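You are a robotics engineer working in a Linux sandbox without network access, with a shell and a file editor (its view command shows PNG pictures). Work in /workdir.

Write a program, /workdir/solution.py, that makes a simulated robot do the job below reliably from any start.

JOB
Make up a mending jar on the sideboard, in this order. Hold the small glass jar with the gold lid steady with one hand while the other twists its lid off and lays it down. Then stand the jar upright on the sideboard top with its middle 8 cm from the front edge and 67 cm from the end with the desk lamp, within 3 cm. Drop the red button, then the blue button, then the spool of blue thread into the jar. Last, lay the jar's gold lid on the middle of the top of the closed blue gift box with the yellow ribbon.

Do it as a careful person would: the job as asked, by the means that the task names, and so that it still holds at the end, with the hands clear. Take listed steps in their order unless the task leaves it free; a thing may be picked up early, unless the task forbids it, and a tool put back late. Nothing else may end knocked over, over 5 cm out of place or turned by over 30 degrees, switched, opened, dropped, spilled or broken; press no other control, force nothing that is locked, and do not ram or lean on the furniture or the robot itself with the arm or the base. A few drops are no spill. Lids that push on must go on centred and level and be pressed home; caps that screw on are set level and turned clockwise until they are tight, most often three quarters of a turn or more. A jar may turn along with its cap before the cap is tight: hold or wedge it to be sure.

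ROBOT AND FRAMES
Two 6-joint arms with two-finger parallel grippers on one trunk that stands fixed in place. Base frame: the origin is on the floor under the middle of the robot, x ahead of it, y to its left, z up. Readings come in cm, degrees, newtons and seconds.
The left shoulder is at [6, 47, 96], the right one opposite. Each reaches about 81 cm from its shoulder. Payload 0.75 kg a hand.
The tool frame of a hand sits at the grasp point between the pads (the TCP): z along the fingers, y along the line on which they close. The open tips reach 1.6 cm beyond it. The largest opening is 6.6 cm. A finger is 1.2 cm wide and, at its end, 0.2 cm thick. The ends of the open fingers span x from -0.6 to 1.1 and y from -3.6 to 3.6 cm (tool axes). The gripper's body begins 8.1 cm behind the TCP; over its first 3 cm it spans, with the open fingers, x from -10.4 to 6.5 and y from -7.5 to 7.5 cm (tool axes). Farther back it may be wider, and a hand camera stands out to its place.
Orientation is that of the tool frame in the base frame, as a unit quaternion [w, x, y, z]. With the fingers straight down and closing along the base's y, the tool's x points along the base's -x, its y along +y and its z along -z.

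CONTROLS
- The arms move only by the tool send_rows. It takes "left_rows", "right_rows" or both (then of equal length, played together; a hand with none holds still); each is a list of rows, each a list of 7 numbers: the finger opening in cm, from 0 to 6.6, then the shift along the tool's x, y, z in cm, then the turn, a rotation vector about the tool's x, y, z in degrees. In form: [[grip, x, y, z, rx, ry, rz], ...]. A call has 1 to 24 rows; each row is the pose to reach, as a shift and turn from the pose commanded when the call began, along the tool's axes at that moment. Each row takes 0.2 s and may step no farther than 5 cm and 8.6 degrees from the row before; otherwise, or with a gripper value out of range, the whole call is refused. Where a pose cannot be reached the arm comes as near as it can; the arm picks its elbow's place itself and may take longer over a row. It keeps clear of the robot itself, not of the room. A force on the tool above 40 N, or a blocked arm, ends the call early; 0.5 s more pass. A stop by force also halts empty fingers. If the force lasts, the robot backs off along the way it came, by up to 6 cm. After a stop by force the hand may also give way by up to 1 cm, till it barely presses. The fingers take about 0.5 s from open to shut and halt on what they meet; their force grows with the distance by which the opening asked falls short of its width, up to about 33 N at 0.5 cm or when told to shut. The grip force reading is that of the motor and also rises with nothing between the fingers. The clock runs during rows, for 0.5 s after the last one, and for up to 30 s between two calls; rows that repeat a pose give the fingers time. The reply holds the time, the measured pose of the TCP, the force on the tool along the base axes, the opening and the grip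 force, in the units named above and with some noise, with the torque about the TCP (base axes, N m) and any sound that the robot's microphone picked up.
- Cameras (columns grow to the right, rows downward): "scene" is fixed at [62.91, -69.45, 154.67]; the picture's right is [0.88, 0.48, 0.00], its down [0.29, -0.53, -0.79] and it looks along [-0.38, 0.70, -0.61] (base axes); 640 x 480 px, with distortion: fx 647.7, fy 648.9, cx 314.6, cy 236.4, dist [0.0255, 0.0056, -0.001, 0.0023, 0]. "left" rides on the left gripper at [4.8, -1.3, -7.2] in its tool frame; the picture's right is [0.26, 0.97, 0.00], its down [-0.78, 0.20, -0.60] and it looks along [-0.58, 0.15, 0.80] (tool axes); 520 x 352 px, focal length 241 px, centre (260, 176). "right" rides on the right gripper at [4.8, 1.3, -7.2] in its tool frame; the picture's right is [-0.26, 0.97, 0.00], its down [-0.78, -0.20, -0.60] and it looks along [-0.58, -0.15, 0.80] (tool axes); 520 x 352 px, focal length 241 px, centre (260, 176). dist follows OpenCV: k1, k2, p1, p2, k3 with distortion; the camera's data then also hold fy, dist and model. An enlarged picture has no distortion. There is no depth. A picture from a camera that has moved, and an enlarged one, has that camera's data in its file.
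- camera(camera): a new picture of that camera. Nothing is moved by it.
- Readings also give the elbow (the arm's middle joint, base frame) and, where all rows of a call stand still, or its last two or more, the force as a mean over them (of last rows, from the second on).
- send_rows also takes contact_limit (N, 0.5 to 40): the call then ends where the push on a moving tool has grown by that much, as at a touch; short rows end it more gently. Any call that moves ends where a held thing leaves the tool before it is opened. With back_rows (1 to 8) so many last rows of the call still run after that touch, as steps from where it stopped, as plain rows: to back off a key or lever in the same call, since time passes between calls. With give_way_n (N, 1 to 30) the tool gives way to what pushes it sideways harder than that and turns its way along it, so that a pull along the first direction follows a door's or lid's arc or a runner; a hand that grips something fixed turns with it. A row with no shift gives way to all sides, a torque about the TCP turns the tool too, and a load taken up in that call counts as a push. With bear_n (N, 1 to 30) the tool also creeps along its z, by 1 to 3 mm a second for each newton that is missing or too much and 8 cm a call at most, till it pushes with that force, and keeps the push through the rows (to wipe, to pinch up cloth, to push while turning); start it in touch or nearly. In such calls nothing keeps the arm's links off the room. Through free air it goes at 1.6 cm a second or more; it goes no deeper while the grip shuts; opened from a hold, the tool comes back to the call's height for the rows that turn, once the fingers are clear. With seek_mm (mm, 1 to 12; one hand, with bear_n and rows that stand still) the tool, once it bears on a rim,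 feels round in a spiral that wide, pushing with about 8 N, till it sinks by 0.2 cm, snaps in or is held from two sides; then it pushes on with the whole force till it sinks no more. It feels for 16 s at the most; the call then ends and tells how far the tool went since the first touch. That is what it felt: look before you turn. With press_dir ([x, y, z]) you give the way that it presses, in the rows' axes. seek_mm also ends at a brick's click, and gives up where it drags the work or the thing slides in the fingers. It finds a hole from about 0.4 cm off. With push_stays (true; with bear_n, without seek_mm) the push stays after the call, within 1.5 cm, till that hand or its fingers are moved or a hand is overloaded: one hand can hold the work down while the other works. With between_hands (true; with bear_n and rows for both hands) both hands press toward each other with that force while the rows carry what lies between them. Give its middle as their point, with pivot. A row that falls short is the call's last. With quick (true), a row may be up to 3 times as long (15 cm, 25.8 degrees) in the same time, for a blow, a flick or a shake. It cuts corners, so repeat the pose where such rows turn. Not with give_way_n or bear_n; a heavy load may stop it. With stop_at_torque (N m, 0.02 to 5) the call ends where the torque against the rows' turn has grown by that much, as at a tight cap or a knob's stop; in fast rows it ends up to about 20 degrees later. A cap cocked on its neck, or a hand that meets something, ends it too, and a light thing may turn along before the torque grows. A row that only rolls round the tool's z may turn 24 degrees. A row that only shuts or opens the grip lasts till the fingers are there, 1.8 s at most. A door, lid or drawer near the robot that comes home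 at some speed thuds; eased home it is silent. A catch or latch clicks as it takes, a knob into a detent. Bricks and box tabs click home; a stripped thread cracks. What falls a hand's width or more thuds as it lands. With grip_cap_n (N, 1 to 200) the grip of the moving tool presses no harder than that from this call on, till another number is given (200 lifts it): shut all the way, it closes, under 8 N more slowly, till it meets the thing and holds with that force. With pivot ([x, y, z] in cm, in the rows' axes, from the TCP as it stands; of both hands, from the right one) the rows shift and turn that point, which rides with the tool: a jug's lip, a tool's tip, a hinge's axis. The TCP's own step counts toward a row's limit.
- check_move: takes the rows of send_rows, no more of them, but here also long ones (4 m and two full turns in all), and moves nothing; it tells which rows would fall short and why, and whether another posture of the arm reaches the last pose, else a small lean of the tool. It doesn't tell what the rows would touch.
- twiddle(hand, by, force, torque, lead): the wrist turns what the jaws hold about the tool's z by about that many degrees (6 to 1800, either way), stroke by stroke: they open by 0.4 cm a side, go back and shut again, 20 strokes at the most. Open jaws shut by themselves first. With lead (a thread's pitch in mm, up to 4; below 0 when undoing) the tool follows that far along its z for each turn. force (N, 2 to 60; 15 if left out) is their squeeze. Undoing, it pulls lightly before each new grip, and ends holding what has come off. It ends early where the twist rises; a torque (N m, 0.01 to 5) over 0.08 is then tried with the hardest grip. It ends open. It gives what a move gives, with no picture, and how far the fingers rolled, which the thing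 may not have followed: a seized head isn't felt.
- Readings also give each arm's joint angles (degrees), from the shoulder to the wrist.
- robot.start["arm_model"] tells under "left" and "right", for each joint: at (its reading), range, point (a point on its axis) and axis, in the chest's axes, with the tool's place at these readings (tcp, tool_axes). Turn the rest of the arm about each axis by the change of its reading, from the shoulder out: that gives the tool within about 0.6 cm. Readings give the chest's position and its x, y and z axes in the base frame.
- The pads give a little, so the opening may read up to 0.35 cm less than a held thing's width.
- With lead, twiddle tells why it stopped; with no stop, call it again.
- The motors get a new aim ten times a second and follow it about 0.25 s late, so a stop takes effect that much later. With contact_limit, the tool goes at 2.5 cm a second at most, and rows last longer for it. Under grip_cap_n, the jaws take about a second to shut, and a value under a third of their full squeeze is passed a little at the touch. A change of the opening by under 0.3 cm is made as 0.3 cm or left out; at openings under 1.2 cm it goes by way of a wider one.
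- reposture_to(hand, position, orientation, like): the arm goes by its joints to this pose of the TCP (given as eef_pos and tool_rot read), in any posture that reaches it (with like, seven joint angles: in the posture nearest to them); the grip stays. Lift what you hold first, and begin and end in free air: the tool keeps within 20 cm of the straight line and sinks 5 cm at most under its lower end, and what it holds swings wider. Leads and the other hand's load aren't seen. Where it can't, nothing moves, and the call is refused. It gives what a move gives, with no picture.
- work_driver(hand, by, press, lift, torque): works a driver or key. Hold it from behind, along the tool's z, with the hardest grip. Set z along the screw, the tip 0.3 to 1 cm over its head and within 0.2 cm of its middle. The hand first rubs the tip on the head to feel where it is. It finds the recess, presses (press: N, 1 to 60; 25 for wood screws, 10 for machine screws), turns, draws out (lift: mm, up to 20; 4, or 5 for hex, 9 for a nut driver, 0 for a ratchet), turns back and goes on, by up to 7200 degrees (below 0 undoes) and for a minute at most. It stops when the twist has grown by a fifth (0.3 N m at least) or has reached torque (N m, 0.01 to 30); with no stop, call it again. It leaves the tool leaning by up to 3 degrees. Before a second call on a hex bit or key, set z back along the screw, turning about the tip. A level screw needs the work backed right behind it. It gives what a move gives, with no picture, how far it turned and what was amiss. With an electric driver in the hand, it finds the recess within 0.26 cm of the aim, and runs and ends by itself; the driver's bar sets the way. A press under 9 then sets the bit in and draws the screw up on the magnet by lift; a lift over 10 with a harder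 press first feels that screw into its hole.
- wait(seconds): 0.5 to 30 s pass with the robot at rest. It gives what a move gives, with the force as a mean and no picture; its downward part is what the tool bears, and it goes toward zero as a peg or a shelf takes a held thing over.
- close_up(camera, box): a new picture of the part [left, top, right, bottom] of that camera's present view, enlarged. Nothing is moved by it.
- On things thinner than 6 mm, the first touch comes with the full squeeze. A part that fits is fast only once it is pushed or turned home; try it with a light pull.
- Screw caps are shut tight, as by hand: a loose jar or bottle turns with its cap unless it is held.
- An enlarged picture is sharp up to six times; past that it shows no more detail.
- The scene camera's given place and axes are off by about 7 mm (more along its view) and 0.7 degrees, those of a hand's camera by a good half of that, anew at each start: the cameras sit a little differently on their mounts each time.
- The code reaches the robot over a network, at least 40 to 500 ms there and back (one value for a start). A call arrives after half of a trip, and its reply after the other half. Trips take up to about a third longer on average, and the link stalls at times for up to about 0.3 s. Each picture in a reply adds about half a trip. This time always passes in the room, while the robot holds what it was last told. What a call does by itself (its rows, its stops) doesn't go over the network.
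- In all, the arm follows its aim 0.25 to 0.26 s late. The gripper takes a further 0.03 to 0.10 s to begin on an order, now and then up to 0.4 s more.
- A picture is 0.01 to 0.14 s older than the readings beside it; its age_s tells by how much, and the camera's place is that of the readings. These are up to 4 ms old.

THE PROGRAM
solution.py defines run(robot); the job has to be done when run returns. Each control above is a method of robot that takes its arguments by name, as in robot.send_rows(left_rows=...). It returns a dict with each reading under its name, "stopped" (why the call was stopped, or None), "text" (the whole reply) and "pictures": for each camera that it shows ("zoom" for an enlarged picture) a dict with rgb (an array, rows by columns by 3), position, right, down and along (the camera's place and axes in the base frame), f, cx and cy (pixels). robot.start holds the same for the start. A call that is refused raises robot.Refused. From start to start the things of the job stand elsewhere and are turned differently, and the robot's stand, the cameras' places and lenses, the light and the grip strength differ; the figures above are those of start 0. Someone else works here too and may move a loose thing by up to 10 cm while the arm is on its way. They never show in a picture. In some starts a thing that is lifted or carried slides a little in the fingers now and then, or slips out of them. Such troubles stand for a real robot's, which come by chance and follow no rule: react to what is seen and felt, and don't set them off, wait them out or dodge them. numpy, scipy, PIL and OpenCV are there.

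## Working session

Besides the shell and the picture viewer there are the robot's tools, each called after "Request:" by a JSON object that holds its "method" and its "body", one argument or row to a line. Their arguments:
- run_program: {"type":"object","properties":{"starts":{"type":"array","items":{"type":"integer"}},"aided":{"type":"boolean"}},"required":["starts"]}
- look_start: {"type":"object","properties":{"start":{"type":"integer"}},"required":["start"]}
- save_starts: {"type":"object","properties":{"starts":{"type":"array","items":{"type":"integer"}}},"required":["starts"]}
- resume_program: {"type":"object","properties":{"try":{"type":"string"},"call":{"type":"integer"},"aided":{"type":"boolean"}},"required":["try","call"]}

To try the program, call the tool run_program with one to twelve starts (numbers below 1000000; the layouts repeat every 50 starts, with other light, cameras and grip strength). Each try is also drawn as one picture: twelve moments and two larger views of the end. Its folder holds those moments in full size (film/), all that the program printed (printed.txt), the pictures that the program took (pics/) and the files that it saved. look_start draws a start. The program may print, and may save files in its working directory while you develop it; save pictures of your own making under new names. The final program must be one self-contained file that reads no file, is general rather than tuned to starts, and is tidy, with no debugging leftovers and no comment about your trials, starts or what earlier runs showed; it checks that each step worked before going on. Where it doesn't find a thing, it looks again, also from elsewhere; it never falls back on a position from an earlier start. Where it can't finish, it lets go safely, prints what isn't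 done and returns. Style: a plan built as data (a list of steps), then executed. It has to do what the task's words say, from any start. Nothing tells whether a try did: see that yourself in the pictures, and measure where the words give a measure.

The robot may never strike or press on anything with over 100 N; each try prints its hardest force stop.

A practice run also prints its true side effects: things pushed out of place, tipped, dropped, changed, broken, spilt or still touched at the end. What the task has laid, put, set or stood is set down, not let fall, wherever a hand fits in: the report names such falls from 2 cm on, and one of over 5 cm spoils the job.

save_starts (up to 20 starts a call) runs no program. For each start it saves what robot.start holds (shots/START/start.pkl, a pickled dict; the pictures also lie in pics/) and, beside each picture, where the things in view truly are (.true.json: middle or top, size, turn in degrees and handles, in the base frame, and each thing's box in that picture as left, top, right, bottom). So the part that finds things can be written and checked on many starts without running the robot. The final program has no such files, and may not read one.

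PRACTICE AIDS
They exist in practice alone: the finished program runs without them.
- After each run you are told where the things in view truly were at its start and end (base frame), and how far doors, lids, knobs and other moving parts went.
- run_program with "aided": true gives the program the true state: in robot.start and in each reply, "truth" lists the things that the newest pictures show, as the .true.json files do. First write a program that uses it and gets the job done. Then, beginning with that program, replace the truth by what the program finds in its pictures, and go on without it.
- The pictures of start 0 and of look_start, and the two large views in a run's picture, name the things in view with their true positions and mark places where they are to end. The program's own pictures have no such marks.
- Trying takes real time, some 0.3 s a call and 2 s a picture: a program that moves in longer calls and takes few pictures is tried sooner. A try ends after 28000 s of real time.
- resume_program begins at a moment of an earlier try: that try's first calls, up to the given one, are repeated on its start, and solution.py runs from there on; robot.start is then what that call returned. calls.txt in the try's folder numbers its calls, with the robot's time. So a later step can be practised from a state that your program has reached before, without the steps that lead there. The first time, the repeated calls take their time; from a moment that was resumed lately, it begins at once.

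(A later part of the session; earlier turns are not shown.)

```bash
cd /workdir; cat src/p3_vision.py src/p4_room.py
```

```text
# ---------------------------------------------------------------- pictures

def camera_pose(picture):
    return pose_of(picture["position"],
                   np.column_stack([picture["right"], picture["down"], picture["along"]]))


def sample(image, pixels):
    """An image's values between its pixels; 0 outside."""
    flat = np.clip(pixels.reshape(-1, 2) - 0.5, -9, 9999).astype(np.float32)
    rows = np.pad(flat, ((0, 512 - len(flat) % 512), (0, 0))).reshape(-1, 512, 2)
    values = cv2.remap(image, rows, None, cv2.INTER_LINEAR).reshape(-1, *image.shape[2:])
    return values[:len(flat)].reshape(pixels.shape[:-1] + image.shape[2:])


class FixedCamera:
    def __init__(self):
        self.mount = np.zeros(6)
        self.errors = [(self.mount, (0.5, 0.5, 0.9, 0.5, 0.5, 0.5))]


class View:
    """A picture without distortion, and where it was taken from. `owner` carries the camera."""

    def __init__(self, picture, owner):
        self.owner, self.stated = owner, camera_pose(picture)
        self.rgb, self.focal = picture["rgb"], picture["f"]
        self.centre = np.array([picture["cx"], picture["cy"]])
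        if "dist" in picture:
            x, y = self.centre - 0.5
            lens, plain = (np.array([[self.focal, 0, x], [0, f, y], [0, 0, 1]])
                           for f in (picture["fy"], self.focal))
            self.rgb = cv2.undistort(self.rgb, lens, np.array(picture["dist"]), None, plain)
        self.on_hand = isinstance(owner, Arm)
        if self.on_hand:
            fine = owner.solve(self.stated @ inverse(owner.tool_to_camera))
            self.joints, self.width = owner.joints if fine is None else fine, owner.width

    @property
    def tool(self):
        return self.owner.forward(self.joints + self.owner.offsets)

    @property
    def pose(self):
        return self.tool @ self.owner.camera if self.on_hand else self.stated @ nudge(self.owner.mount)

    def project(self, points, camera=None):
        local = carry(inverse(self.pose if camera is None else camera), points)
        return local[..., :2] / np.maximum(local[..., 2:], 0.3) * self.focal + self.centre

    def scale(self, point):
        """Pixels to the centimetre at a point."""
        return self.focal / norm(self.pose[:3, 3] - point)

    @cached_property
    def smooth(self):
        return cv2.GaussianBlur(self.rgb.astype(np.float32) / 255, (0, 0), 0.7)

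    @cached_property
    def colours(self):
        """For each colour of the job, how much each pixel is of it, from 0 to 1."""
        hue, vivid, bright = cv2.split(cv2.cvtColor(self.smooth, cv2.COLOR_RGB2HSV))
        hue = (hue + 60) % 360 - 60

        def band(low, high):
            return ramp(hue, low, 4) * (1 - ramp(hue, high, 4))

        wood = band(0, 33) * ramp(vivid, 0.19, 0.08) * (1 - ramp(vivid, 0.58, 0.08))
        usual = np.median(bright[wood > 0.9]) if np.sum(wood > 0.9) > 500 else 0.35
        found = {
            "wood": wood * ramp(bright, 0.1, 0.06),
            "red": band(-15, 13) * ramp(vivid, 0.53, 0.1) * ramp(bright, 0.2, 0.1),
            "blue": band(200, 227) * ramp(vivid, 0.35, 0.12) * ramp(bright, 0.1, 0.08),
            "stain": band(227, 300) * ramp(vivid, 0.12, 0.1),
            "gold": band(34, 55) * ramp(vivid, 0.46, 0.1) * ramp(bright, 0.22, 0.1),
            "goldish": band(34, 58) * ramp(vivid, 0.33, 0.3) * ramp(bright, 0.12, 0.08),
            "white": (1 - ramp(vivid, 0.27, 0.1)) * ramp(bright, min(1.4 * usual, 0.7), 0.12),
        }
        found["blue or white"] = np.maximum(found["blue"], found["white"])
        found["no wood"] = 1 - found["wood"]
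        found["bare"] = np.maximum(found["wood"], found["stain"])
        found["blue or gold"] = np.maximum(found["blue"], found["gold"])
        found["gold or glare"] = np.maximum(found["gold"], ramp(bright, 0.85, 0.1))
        found["no gold"] = 1 - found["gold"]
        return found

    def clear(self, hiders=()):
        """1 where neither the hand's own fingers nor the convex `hiders` cover the picture."""
        covers = [self.project(corners) for corners in hiders]
        if self.on_hand:
            covers += [self.project(finger(self.width, side, 0.07), self.owner.camera)
                       for side in (-1, 1)]
        mask = self.rgb.any(axis=2).astype(np.float32)
        for pixels in covers:
            cv2.fillConvexPoly(mask, cv2.convexHull(np.clip(pixels, -2e4, 2e4).astype(np.int32)), 0)
        return mask


def find_edges(image, member, pixels, normals, reach):
    """Along each normal, the place within `reach` pixels where `member` ends, and how clearly."""
    steps = np.arange(-reach - 4, reach + 4.1, 0.5)
    rays = pixels[:, None] + normals[:, None] * steps[:, None]
    belongs, values = sample(member, rays), sample(image, rays).reshape(*rays.shape[:2], -1)
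    drop = belongs[:, :-8] - belongs[:, 8:]
    slope = norm(values[:, 5:-3] - values[:, 3:-5])
    rows = np.arange(len(pixels))[:, None]
    best = np.argmax((drop * slope)[:, 4:-4], 1)[:, None] + 4
    window = best + np.arange(-4, 5)
    weights = slope[rows, window] ** 3 + 1e-12
    offsets = np.sum(weights * steps[window + 4], 1) / weights.sum(1)
    return pixels + normals * offsets[:, None], drop[rows, best][:, 0]


def find_mount(views):
    """Find where a hand's camera truly sits, from the open fingers' edges in its pictures.

    Returns a function that gives the edges' misfit in pixels.
    """
    view, arm = views[0], views[0].owner
    light = np.mean([np.log(each.smooth[..., 0] + 0.03) for each in views], axis=0)
    points, normals = [], []
    for side in (-1, 1):
        corners = finger(view.width, side)[:8]
        pixels = view.project(corners, arm.camera)
        for one, other, last, count in ((3, 7, 0.8, 14), (0, 2, 0.9, 8), (0, 4, 0.8, 14)):
            shares = np.linspace(0.1, last, count)[:, None]
            points.append(corners[one] + shares * (corners[other] - corners[one]))
            normal = (pixels[other] - pixels[one])[::-1] * [1, -1]
            normal *= np.sign(normal @ (pixels[one] - pixels.mean(0))) / norm(normal)
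            normals.append(np.tile(normal, (count, 1)))
    points, normals = np.concatenate(points), np.concatenate(normals)
    inside = np.ones_like(light)

    def in_picture(pixels, margin):
        return sample(inside, pixels + margin * normals) * sample(inside, pixels - margin * normals) > 0.99

    blurred = cv2.GaussianBlur(light, (0, 0), 2)
    for step, count, margin in ((0.15, 10, 6), (0.05, 3, 3)):
        shifts = step * (np.indices([2 * count + 1] * 3).reshape(3, -1).T - count)
        pixels = view.project(carry(inverse(arm.camera), points) - shifts[:, None], np.eye(4))
        contrast = sample(blurred, pixels + margin * normals) - sample(blurred, pixels - margin * normals)
        score = np.sum(np.clip(contrast, -0.4, 0.4) * in_picture(pixels, margin), axis=1)
        arm.mount[:3] += shifts[score.argmax()]

    def misfit():
        return np.sum((view.project(points, arm.camera) - found) * normals, axis=1)[good]

    for reach in (5, 3):
        pixels = view.project(points, arm.camera)
        found, drop = find_edges(light, -light, pixels, normals, reach)
        good = (drop > 0.2) & in_picture(pixels, reach + 5)
        adjust(arm.errors[1:], misfit, 1.0)
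    return misfit


# ---------------------------------------------------------------- finding things

@dataclass
class Shape:
    """What a thing looks like, in a frame at the middle of its foot."""
    colour: str
    parts: list  # the corners of its convex parts
    marks: list  # (colour, points that show it)
    radius: float
    height: float
    low: float = 0.0  # where the part that shows begins

    @property
    def middle(self):
        return UP * (self.low + self.height) / 2


def button_shape(colour):
    return Shape(colour, [disc(BUTTON_R, 0, BUTTON_H, 0.1)], [(colour, ring(1.0, BUTTON_H, 10))],
                 BUTTON_R, BUTTON_H)


def lid_shape(low, high):
    marks = [("gold", ring(2.3, high - 0.2, 16)), ("gold or glare", ring(1.0, high - 0.5, 6))]
    return Shape("goldish", [disc(LID_R, low, high, 0.1)], marks, LID_R, high, low)


SHAPES = {
    "red button": button_shape("red"),
    "blue button": button_shape("blue"),
    "spool": Shape("blue or white",
                   [disc(SPOOL_R, 0, 0.4), disc(1.22, 0.3, SPOOL_H - 0.3),
                    disc(SPOOL_R, SPOOL_H - 0.4, SPOOL_H)],
                   [("white", ring(0.9, SPOOL_H, 10)), ("blue", ring(0.5, 1.0, 6))], SPOOL_R, SPOOL_H),
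    "lid": lid_shape(0, LID_H),
    "closed jar": lid_shape(COLLAR_Z, CLOSED_JAR_H),
    "jar": Shape("goldish", [disc(COLLAR_R, COLLAR_Z, COLLAR_Z + 0.3, 0.1)],
                 [("gold", ring(2.37, COLLAR_Z + 0.2, 24)), ("no gold", ring(1.0, COLLAR_Z, 6))],
                 COLLAR_R, COLLAR_Z + 0.3, COLLAR_Z),
    "gift box": Shape("blue",
                      [block((-6.55, -6.55, 0), (6.55, 6.55, 7.2), 0.1),
                       block((-GIFT_HALF, -GIFT_HALF, 7.1), (GIFT_HALF, GIFT_HALF, GIFT_H), 0.2)],
                      [("blue or gold", np.r_[ring(6.3, GIFT_H, 16), ring(6.0, 0.7, 16)]),
                       ("blue", ring(5.5, GIFT_H, 8)[1::2]), ("gold", ring(0.3, BOW_H - 1, 4))],
                      GIFT_HALF * 1.42, GIFT_H),
    "cash box": Shape("no wood", [block((-8.3, -12.35, 0), (8.3, 12.35, 8.25), 0.85)], [], 15.0, 8.25),
}


def likeness(view, shape, places, axes, hiders):
    """How much the picture looks as if the thing stood at each of these places, up to 1."""
    camera, clear = view.pose, view.clear(hiders)
    colour, points = shape.marks[0]
    near = cv2.dilate(view.colours[colour] * clear, np.ones((9, 9)))
    hints = sample(near, view.project(places[:, None] + points[::4] @ axes.T, camera)).mean(1)
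    likely = np.flatnonzero(hints > 0.4)
    inside = np.ones(len(likely))
    for colour, points in shape.marks:
        pixels = view.project(places[likely, None] + points @ axes.T, camera)
        seen = np.maximum(sample(clear, pixels).mean(1), 0.7)
        inside = np.minimum(inside, sample(view.colours[colour] * clear, pixels).mean(1) / seen)
    middle = places[likely] + axes @ shape.middle
    sight = middle - camera[:3, 3]
    sight /= norm(sight)[:, None]
    across = np.cross(sight, axes @ [1e-3, 0, 1])
    tall = shape.radius * np.abs(sight @ axes[:, 2]) + (shape.height - shape.low) / 2 * norm(across) + 0.55
    wide = shape.radius + 0.45
    across /= norm(across)[:, None]
    halo = ring(1, 0, 16)
    around = (middle[:, None] + wide * halo[:, :1] * across[:, None]
              + (tall[:, None] * np.cross(sight, across))[:, None] * halo[:, 1:2])
    spill = view.colours[{"blue": "blue or white", "goldish": "gold"}.get(shape.colour, shape.colour)] * clear
    score = np.zeros(len(places))
    score[likely] = inside - sample(spill, view.project(around, camera)).mean(1)
    return np.maximum(score, 0)


def search(views, shape, middle, reach, hiders=(), axes=np.eye(3)):
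    """The place within `reach` of `middle`, at its height, that looks most like the thing.

    Also returns the sum of its likeness in the views.
    """
    steps = np.arange(-reach, reach, max(0.3, shape.radius / 12))
    places = grid(middle[0] + steps, middle[1] + steps, middle[2]).reshape(-1, 3)
    score = sum(likeness(view, shape, places, axes, hiders) for view in views)
    best = places[score.argmax()]
    peak = (score >= 0.92 * score.max()) & (norm(places - best) < shape.radius)
    return places[peak].mean(0), score.max()


@dataclass
class Outline:
    """Points on a thing's outline: in its own frame, as found in a view, and the normals there."""
    view: View
    points: np.ndarray
    pixels: np.ndarray
    normals: np.ndarray
    share: float  # of the whole outline

    def misfit(self, pose, camera=None):
        pixels = self.view.project(carry(pose, self.points), camera)
        return np.sum((pixels - self.pixels) * self.normals, axis=1)

    def support(self, pose):
        """The share of the whole outline that bears a pose out."""
        return self.share * np.sum(np.abs(self.misfit(pose)) < 1.5) / max(len(self.points), 1)


def silhouette(view, parts, pose):
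    """Evenly spread points on the joint outline of convex parts, their pixels and outward normals."""
    camera = view.pose
    corners = [np.clip(view.project(carry(pose, part), camera), -2e4, 2e4) for part in parts]
    orders = [cv2.convexHull(pixels.astype(np.float32), returnPoints=False)[:, 0] for pixels in corners]
    hulls = [pixels[order].astype(np.float32) for pixels, order in zip(corners, orders)]
    found = []
    for part, order, hull in zip(parts, orders, hulls):
        edges = np.roll(hull, -1, axis=0) - hull
        ends = np.r_[0, np.cumsum(norm(edges))]
        count = int(np.clip(ends[-1] / 3, 12, 60))
        at = (np.arange(count) + 0.5) * ends[-1] / count
        points = np.column_stack([np.interp(at, ends, part[np.r_[order, order[0]], k]) for k in range(3)])
        edge = edges[np.searchsorted(ends, at) - 1]
        pixels = view.project(carry(pose, points), camera)
        free = [all(other is hull or cv2.pointPolygonTest(other, pixel, False) < 0 for other in hulls)
                for pixel in pixels]
        found.append(np.c_[points, pixels, edge[:, ::-1] * [1, -1] / (norm(edge)[:, None] + 1e-9)][free])
    return np.split(np.concatenate(found), [3, 5], axis=1)


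def trace(view, shape, pose, reach, hiders=()):
    """The thing's outline in a view, looked for within `reach` cm of where `pose` puts it."""
    points, pixels, normals = silhouette(view, shape.parts, pose)
    reach = round(float(np.clip(reach * view.scale(pose[:3, 3]), 2, 40)))
    found, drop = find_edges(view.smooth, view.colours[shape.colour], pixels, normals, reach)
    clear = view.clear(hiders)
    good = (drop > 0.5) & (sample(clear, found + 3 * normals) * sample(clear, found) > 0.99)
    return Outline(view, points[good], found[good], normals[good], good.mean())


def fit(views, shape, pose, leeway, reach=0.6, hiders=(), frame=None):
    """The pose that fits the thing's outline best, and the share of the outline that bears it out.

    `leeway` is how far `pose` may be off along and about each axis of the base, or of `frame`.
    """
    change = np.zeros(6)
    cameras = [view.pose for view in views]

    def misfits():
        now = moved(pose, change, frame)
        return [outline.misfit(now, camera) for outline, camera in zip(outlines, cameras)]

    for narrowing in (1, 0.5, 0.25, 0.1):
        outlines = [trace(view, shape, moved(pose, change, frame), reach * narrowing, hiders)
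                    for view in views]
        adjust([(change, leeway)], lambda: np.concatenate(misfits()), 0.8 + 4 * narrowing)
    pose = moved(pose, change, frame)
    return pose, max(outline.support(pose) for outline in outlines)


# ---------------------------------------------------------------- keeping clear

@dataclass
class Solid:
    """A box, or a cylinder about z, between two corners given in a frame."""
    frame: np.ndarray
    low: tuple
    high: tuple
    round: bool = False

    def distance(self, points):
        low, high = np.array(self.low), np.array(self.high)
        local = np.abs(carry(inverse(self.frame), points) - (low + high) / 2)
        half = (high - low) / 2
        if self.round:
            beyond = np.stack([norm(local[..., :2]) - half[0], local[..., 2] - half[2]], axis=-1)
        else:
            beyond = local - half
        return norm(np.maximum(beyond, 0)) + np.minimum(beyond.max(-1), 0)

    def skin(self, spacing):
        """Points spread over its faces."""
        if self.round:
            heights = np.linspace(self.low[2], self.high[2], int(self.high[2] / spacing) + 2)
            return carry(self.frame, np.concatenate([ring(self.high[0], z, 12) for z in heights]))
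        axes = [np.linspace(a, b, int((b - a) / spacing) + 2) for a, b in zip(self.low, self.high)]
        points = np.stack(np.meshgrid(*axes), axis=-1).reshape(-1, 3)
        return carry(self.frame, points[np.any((points == self.low) | (points == self.high), axis=1)])


CYLINDERS = {"red button": (BUTTON_R, BUTTON_H), "blue button": (BUTTON_R, BUTTON_H),
             "spool": (SPOOL_R, SPOOL_H), "lid": (LID_R, LID_H), "jar": (JAR_R, JAR_H),
             "closed jar": (JAR_R, CLOSED_JAR_H)}
BOW = (-0.8, -4.7, GIFT_H), (0.8, 4.7, BOW_H)
BOXES = {
    "gift box": [((-6.55, -6.55, 0), (6.55, 6.55, 7.1)), BOW,
                 ((-GIFT_HALF, -GIFT_HALF, 7.1), (GIFT_HALF, GIFT_HALF, GIFT_H))],
    "cash box": [((-8.2, -12.2, 0), (8.2, 12.2, 8.2)), ((-0.8, -5.5, 8.2), (0.8, 5.5, 9.4)),
                 ((-12.0, -0.3, 2.6), (-8.2, 0.3, 4.7)), ((-8.9, -3.2, 5.4), (-8.2, 3.2, 6.8))],
    "till": [((-16.5, -17, 0), (16.5, 17, 15)), ((-2, -17, 15), (16.5, 17, 21))],
    "corner": [((0, -22, 0), (42, 0, 50)), ((42, -140, -80), (60, 0, 100))],  # lamp and wall
}
ROBOT_PLATE = Solid(np.eye(4), (-30, -65, 70), (20, 65, 83.5))


def solids_of(name, pose):
    if name in CYLINDERS:
        radius, height = CYLINDERS[name]
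        return [Solid(pose, (-radius, -radius, 0), (radius, radius, height), round=True)]
    return [Solid(pose, low, high) for low, high in BOXES[name]]


def body_solids(arm, pose):
    """A gripper's rail, wrist and two cameras."""
    return [Solid(pose, (-2.7, -7.5, -10.7), (2.2, 7.5, -8.1)),
            Solid(pose, (-2.5, -2.5, -23), (2.5, 2.5, -10.7)),
            Solid(pose @ arm.tool_to_camera, (-0.8, -0.8, -1.6), (0.8, 0.8, 0)),
            Solid(pose @ pose_of((-8.45, 0, -10.5), about_y(25)), (-2.3, -2.5, -2.6), (2.3, 2.5, 0))]


def finger_slices(opening):
    """The corners of cuts through both fingers, from the tips back."""
    slices = []
    for side in (-1, 1):
        sections = finger(opening, side).reshape(-1, 4, 3)
        slices.append([one + share * (other - one) for one, other in zip(sections, sections[1:])
                       for share in (0, 0.2, 0.45, 0.7)])
    return np.array(slices)


def hand_solids(arm):
    """A hand where it is now."""
    cuts = finger_slices(arm.width)
    pieces = [side[k:k + 3].reshape(-1, 3) for side in cuts for k in range(0, len(side) - 1, 2)]
    return body_solids(arm, arm.pose) + [Solid(arm.pose, each.min(0), each.max(0)) for each in pieces]


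def load_solids(arm, pose):
    """What a hand at a pose holds."""
    return solids_of(arm.holds, pose @ arm.held_at) if arm.holds else []


def hand_points(arm, *openings):
    """Points spread over a hand with its fingers at these openings, in tool axes."""
    cuts = np.concatenate([finger_slices(opening) for opening in openings])
    return np.concatenate([cuts.reshape(-1, 3), cuts[:, :, 1::2].mean(2).reshape(-1, 3)]
                          + [solid.skin(1.8) for solid in body_solids(arm, np.eye(4))])


def clearance(poses, points, solids):
    """For each tool pose, how far the points stay from the solids, and the hand from the top."""
    poses = np.array(poses)
    placed = points @ poses[:, :3, :3].transpose(0, 2, 1) + poses[:, None, :3, 3]
    least = np.minimum(placed[:, points[:, 2] < -3.5, 2].min(1) - TOP_Z, 5.0)
    for solid in solids:
        near = solid.distance(poses[:, :3, 3] - 9 * poses[:, :3, 2]) < 21
        if near.any():
            least[near] = np.minimum(least[near], solid.distance(placed[near]).min(1))
    return least
```

```bash
cd /workdir; cat src/p5_survey.py src/p6_job.py
```

```text
# ---------------------------------------------------------------- the survey

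# Where each hand looks in the survey: the spot from the gift box, and its heading, lean and roll.
SURVEY = {
    "left": [((-8, 30), 45, 25, 0), ((10, -3), -40, 10, 60), ((6, -6), 0, 5, -35),
             ((-6, -10), 40, 25, 0), ((-2, -16), -30, 15, 30), ((-8, -22), 0, 25, 0)],
    "right": [((-6, -22), -40, 20, 0), ((-4, -8), 0, 30, 0), ((-8, -12), 30, 25, 35),
              ((2, -12), -15, 30, -35), ((-8, -20), 0, 5, 0)],
}
SURVEY_HEIGHT = 108.0
MAP_STEP = 0.25
LANDMARKS = {"gift box": TOP_Z, "closed jar": TOP_Z + BOW_H, "red button": TOP_Z, "spool": TOP_Z}


def roughly_calibrate(views, things):
    """Correct the arms and cameras so that the things' middles agree in all views."""
    changes = {name: np.zeros(6) for name in things}
    for reach, tolerance in ((9, 4), (3, 1)):
        sightings = []
        for view in views:
            for name, pose in things.items():
                shape = SHAPES[name]
                place, score = search([view], shape, pose[:3, 3] + changes[name][:3], reach)
                if score > 0.6:
                    sightings.append((view, name, view.project(place + shape.middle)))

        def misfits():
            cameras = {view: view.pose for view in views}
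            return np.ravel([view.project(things[name][:3, 3] + changes[name][:3]
                                          + SHAPES[name].middle, cameras[view]) - pixel
                             for view, name, pixel in sightings]) / 3

        owners = list(dict.fromkeys(view.owner for view in views))
        adjust([owner.errors[0] for owner in owners]
               + [(change, (3, 3, 0, 0, 0, 0)) for change in changes.values()], misfits, tolerance)
    return {name: moved(pose, changes[name]) for name, pose in things.items()}


def finely_calibrate(views, things, finger_misfits):
    """Correct the arms and cameras so that the things' outlines agree in all views."""
    changes = {name: np.zeros(6) for name in things}
    unknowns = [(change, (2, 2, 0.3 * (name == "closed jar"), 0, 0, 10 * (name == "gift box")))
                for name, change in changes.items()]
    for owner in dict.fromkeys(view.owner for view in views):
        unknowns += owner.errors

    def misfits():
        cameras = {view: view.pose for view in views}
        poses = {name: moved(pose, changes[name]) for name, pose in things.items()}
        return np.concatenate([outline.misfit(poses[name], cameras[outline.view]) / 2
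                               for name, outline in outlines] + [each() for each in finger_misfits])

    for reach, tolerance in ((0.9, 1.5), (0.5, 0.7), (0.3, 0.4)):
        outlines = [(name, trace(view, SHAPES[name], moved(pose, changes[name]), reach))
                    for name, pose in things.items() for view in views]
        outlines = [(name, outline) for name, outline in outlines if outline.share > 0.2]
        adjust(unknowns, misfits, tolerance)
    return {name: moved(pose, changes[name]) for name, pose in things.items()}


def top_view(views, frame, xs, ys, image_of, hiders=()):
    """Each view's image spread out on the sideboard top over a grid; NaN where it is not seen."""
    points = carry(frame, grid(xs, ys, 0))
    layers = []
    for view in views:
        pixels = view.project(points)
        clear = cv2.erode(view.clear(hiders), np.ones((5, 5)), borderValue=0)
        layers.append(np.where(sample(clear, pixels) > 0.99, sample(image_of(view), pixels), np.nan))
    return np.array(layers)


def find_border(views, frame, xs, ys, yaws):
    """The line across a frame's x at which the wooden top begins, and how clear it is.

    The line is given as that frame, turned by one of `yaws` and moved onto the line.
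    """
    step = xs[1] - xs[0]
    inward = round(1.0 / step)
    best = 0.0, frame
    for yaw in yaws:
        turned = frame @ pose_of(axes=about_z(yaw))
        light = top_view(views, turned, xs, ys, lambda view: np.log(view.smooth[..., 1] + 0.03))
        wood = top_view(views, turned, xs, ys, lambda view: view.colours["wood"])
        change = np.minimum(np.abs(np.gradient(light, step, axis=1)), 0.6)
        seen = np.isfinite(change) & (np.roll(wood, -inward, axis=1) > 0.5)
        strength = np.where(seen, change, 0).sum((0, 2)) / (seen.sum((0, 2)) + len(ys))
        strength = np.convolve(strength, np.hanning(inward + 2) / np.hanning(inward + 2).sum(), "same")
        if strength.max() > best[0]:
            best = strength.max(), turned @ pose_of((xs[strength.argmax()], 0, 0))
    return best[1], best[0]


def find_corner(views, inside):
    """The frame at the top's front corner by the lamp: x toward the back, y away from the top."""
    front, clear = find_border(views, pose_of(inside), np.arange(-40, -6, 0.2), np.arange(-40, 40, 2.0),
                               np.arange(-10, 10.1, 1.0))
    front, clear = find_border(views, front, np.arange(-2, 3, 0.1), np.arange(-40, 40, 1.0),
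                               np.arange(-1, 1.1, 0.25))
    end, also = find_border(views, front @ pose_of(axes=about_z(-90)), np.arange(-90, -15, 0.1),
                            np.arange(1, 25, 0.5), [0])
    return end @ pose_of(axes=about_z(90)), min(clear, also)


def bare_map(views, corner, hiders):
    """Places on the top, in the corner's frame, and how surely each has been seen to be bare."""
    xs, ys = np.arange(-2, 44, MAP_STEP), np.arange(-140, 0, MAP_STEP)
    layers = top_view(views, corner, xs, ys, lambda view: view.colours["bare"], hiders)
    barest = np.sort(np.nan_to_num(layers), axis=0)[-3:].sum(0)
    return grid(xs, ys, 0), (barest / np.clip(np.isfinite(layers).sum(0), 1, 3)).astype(np.float32)


def find_footprint(places, bare, depth, width, sides):
    """The middle of a covered patch of that size with bare wood before it and at its `sides`."""
    rows, columns, rim = (round(size / MAP_STEP) for size in (depth, width, 1.5))
    pattern = np.zeros((rows + 2 * rim, columns + 2 * rim), np.float32)
    pattern[rim:-rim, rim:-rim] = -2.0 / (rows * columns)
    pattern[:rim, rim:-rim] = 1.0 / (rim * columns)
    for side in sides:
        pattern[rim:-rim, slice(-rim, None) if side > 0 else slice(rim)] = 1.0 / (rim * rows * len(sides))
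    score = cv2.filter2D(bare, -1, pattern, borderType=cv2.BORDER_CONSTANT) / 2
    score[places[..., 0] + depth / 2 > TOP_DEPTH] = 0
    return places[np.unravel_index(score.argmax(), score.shape)], score.max()


# ---------------------------------------------------------------- what the robot knows and can do

class Workplace:
    """The robot, and what it has seen of the sideboard."""

    def __init__(self, robot):
        self.robot = robot
        self.left, self.right = Arm(robot, "left", self.lose), Arm(robot, "right", self.lose)
        self.left.other, self.right.other = self.right, self.left
        self.scene = FixedCamera()
        self.things = {}  # by name, the pose of the middle of its foot
        self.astray = {}  # by name, where a thing was when it got lost
        self.places = self.bare = None  # the map of the top

    @property
    def arms(self):
        return self.left, self.right

    def lose(self, name, place):
        self.things.pop(name, None)
        self.astray[name] = place

    def look(self, owner):
        name = "scene" if owner is self.scene else owner.side
        if owner is not self.scene:
            owner.rest()
        return View(self.robot.camera(camera=name)["pictures"][name], owner)

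    def standing(self, but=None):
        """The solids of all that stands about, but for one thing."""
        if "corner" not in self.things:
            return [ROBOT_PLATE, Solid(np.eye(4), (22, -90, 0), (90, 90, TOP_Z + 22))]
        return [ROBOT_PLATE] + [solid for name, pose in self.things.items() if name != but
                                for solid in solids_of(name, pose)]

    def ways(self, arm, target):
        """Ways to a pose, as lists of joint angles, from the most direct to the highest."""
        start, end = arm.true_joints, arm.posture(target)
        if end is None:
            return

        def across(first, last):
            pose = arm.forward(last)
            straight = arm.line(first, pose, 2.0)
            if straight and np.abs(np.diff([first] + straight + [last], axis=0)).max() < 9:
                if gap(arm.forward(first), pose)[0] < 40:
                    yield straight
            yield arm.arc(first, last)

        yield from across(start, end)
        low = min(arm.pose[2, 3], target[2, 3])
        detours = product((0, 6, 12), (0, 9, 18), (0, 1.5, 3, 5, 8, 12, 17, 23, 30))
        for back, short, rise in sorted(detours, key=sum)[1:]:
            high = [arm.drawn_in(shifted(pose, UP * max(min(low + rise, 118) - pose[2, 3], 0)), 57.5)
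                    for pose in (backed(arm.pose, back), backed(target, short))]
            up, down = arm.line(start, high[0], 2.0), arm.line(end, high[1], 2.0)
            if up and down:
                yield from (up + way + down[-2::-1] + [end] for way in across(up[-1], down[-1]))

    def room_along(self, arm, poses):
        """How much room the hand and its load have at each of these poses."""
        points = np.concatenate([hand_points(arm, max(arm.width, arm.grip))]
                                + [solid.skin(1.8) for solid in load_solids(arm, np.eye(4))])
        solids = self.standing() + hand_solids(arm.other) + load_solids(arm.other, arm.other.pose)
        lowest = np.min([carry(pose, points)[:, 2] for pose in poses], axis=1)
        return np.minimum(clearance(poses, points, solids), lowest - TOP_Z)

    def lift(self, arm, start):
        """Raise a hand a little from a pose: straight up, unless there is more room on a slant."""
        ways = np.concatenate([[2 * UP], *(ring(aside, 2, 12) for aside in (0.7, 1.6, 3, 4.5))])
        ways = np.array([way for way in ways if arm.posture(shifted(start, way), 2) is not None] or [0 * UP])
        shares = np.array([0.25, 0.5, 0.75, 1])
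        rooms = self.room_along(arm, [shifted(start, share * way) for way in ways for share in shares])
        lack = np.maximum(1.5 * shares - rooms.reshape(-1, len(shares)), 0)
        best = np.argmin(np.sum(lack**2, axis=1) + 0.03 * norm(ways))
        D('lift', ways[best], lack[best])
        arm.settle(shifted(start, ways[best]), 0.7, within=0.5)

    def travel(self, arm, target):
        """Take a hand through free air to a pose."""
        options = []
        for way in self.ways(arm, target):
            poses = [arm.pose] + [arm.forward(joints) for joints in way]
            room = self.room_along(arm, poses)
            along = np.r_[0, np.cumsum([np.dot(gap(*pair), (1, 0.2)) for pair in zip(poses, poses[1:])])]
            wanted = np.minimum(room[0] + 0.1 * along, room[-1] + 0.1 * (along[-1] - along))
            spare = np.min(room - np.minimum(wanted, 1.8 if arm.holds else 2.5))
            options.append((spare, way, room.min() - min(room[0], room[-1], 0.8)))
            if spare > -0.3:
                break
        spare, way, worst = max(options, key=lambda option: option[0], default=(0, None, -1))
        D('travel', arm.side, target[:3, 3], len(options), round(spare, 1), round(worst, 1), way and way[-1].round())
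        if worst < -0.3:
            self.lift(arm, arm.pose)
            raise Trouble(f"the {arm.side} hand finds no free way")
        arm.follow(way)

    def park(self, arm):
        heading = 55 * arm.sign
        home = pose_of(arm.shoulder + about_z(heading) @ [18, 0, 18], pointing(heading, 0))
        if gap(arm.pose, home)[0] > 4:
            self.travel(arm, home)

    def view_of(self, arm, spot, swing, lean, roll, height=SURVEY_HEIGHT):
        """Take a hand's camera to where it sees a spot clear of the fingers, and look."""
        axes = pointing(arm.heading_to(spot) + swing, lean, roll)
        camera = pose_of(axes=axes) @ arm.camera
        sight = camera[:3, :3] @ [0, -0.33, 1]
        position = spot + sight * (height + camera[2, 3] - spot[2]) / sight[2] - camera[:3, 3]
        self.travel(arm, arm.drawn_in(pose_of(position, axes)))
        return self.look(arm)

    def hiders(self, name):
        """The corners of things that could be taken for this one, or are held before it."""
        alike = ("gift box", "spool") if name == "blue button" else ()
        poses = {other: self.things[other] for other in alike if other in self.things}
        for arm in self.arms:
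            if arm.holds not in (None, name):
                poses[arm.holds] = arm.pose @ arm.held_at
        return [carry(pose, np.concatenate(SHAPES[other].parts)) for other, pose in poses.items()]

    def map_known_things(self):
        """Count the top as bare under what is known, so that the map shows only unknown things."""
        places = carry(self.things["corner"], self.places + 0.2 * UP)
        for name in set(self.things) - {"corner"}:
            self.bare[solids_of(name, self.things[name])[0].distance(places) < 1] = 1

    def look_round(self):
        """Pictures of the sideboard from many sides, and about where the gift box stands."""
        views = [View(self.robot.start["pictures"][name], owner)
                 for name, owner in (("left", self.left), ("right", self.right), ("scene", self.scene))]
        for arm in self.arms:
            out = (arm.pose[:3, 3] - arm.shoulder) * [1, 1, 0]
            arm.move(shifted(arm.pose, out * (16 / norm(out) - 1) + UP), 3)
            self.park(arm)
        views.append(self.look(self.scene))
        ahead = np.array([45.0, 0.0, TOP_Z])
        place, score = search(views[2:], SHAPES["gift box"], ahead, 45)
        middle = place if score > 0.5 else ahead
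        for arm in self.arms:
            for spot, *posture in SURVEY[arm.side]:
                views.append(self.view_of(arm, middle + (*spot, 0), *posture))
            self.park(arm)
        return views, middle

    def find_things(self, views, middle):
        """Find the things of the job, and from them how far the arms and cameras are off."""
        finger_misfits = [find_mount([view for view in views if view.owner is arm]) for arm in self.arms]
        landmarks = {}
        for name, height in LANDMARKS.items():
            for some in ([view for view in views if not view.on_hand], views):
                place, score = search(some, SHAPES[name], np.r_[middle[:2], height], 45)
                if score > 0.6:
                    landmarks[name] = pose_of(place)
                    break
        if "gift box" not in landmarks:
            raise Trouble("the gift box is nowhere to be seen")
        self.things, self.astray = roughly_calibrate(views, landmarks), {}
        for name in (*LANDMARKS, "blue button"):
            level = np.r_[middle[:2], LANDMARKS.get(name, TOP_Z)]
            place, score = search(views, SHAPES[name], level, 45, self.hiders(name))
            D(name, place, round(score, 1))
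            if score > 1.2:
                self.things[name] = pose_of(place)
            elif name != "gift box":
                self.lose(name, middle)
        self.things = finely_calibrate(views, self.things, finger_misfits)
        D('calib', self.left.offsets, self.left.mount, self.right.offsets, self.right.mount)

    def map_top(self, views):
        """Find the top's corner, which parts of the top are bare, and the big things on it."""
        corner, clear = find_corner(views, self.things["gift box"][:3, 3])
        if clear < 0.1:
            raise Trouble("the sideboard's edges are not to be seen")
        hiders = [carry(pose, block(solid.low, solid.high))
                  for name, pose in self.things.items() for solid in solids_of(name, pose)]
        self.things["corner"] = corner
        self.places, self.bare = bare_map(views, corner, hiders)
        self.map_known_things()
        for name, size, sides in (("cash box", (16.2, 24.2), (-1, 1)), ("till", (33, 34), (1,))):
            place, score = find_footprint(self.places, self.bare, *size, sides)
            D(name, score)
            if score > 0.45:
                self.things[name] = corner @ pose_of(place)
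                self.map_known_things()
        if "cash box" in self.things:
            self.things["cash box"], _ = fit(views, SHAPES["cash box"], self.things["cash box"],
                                             (1, 1, 0, 0, 0, 2), 1.5)
        D({name: (pose[:3, 3], turn_of(pose)[2].round(1)) for name, pose in self.things.items()}, clear)
```

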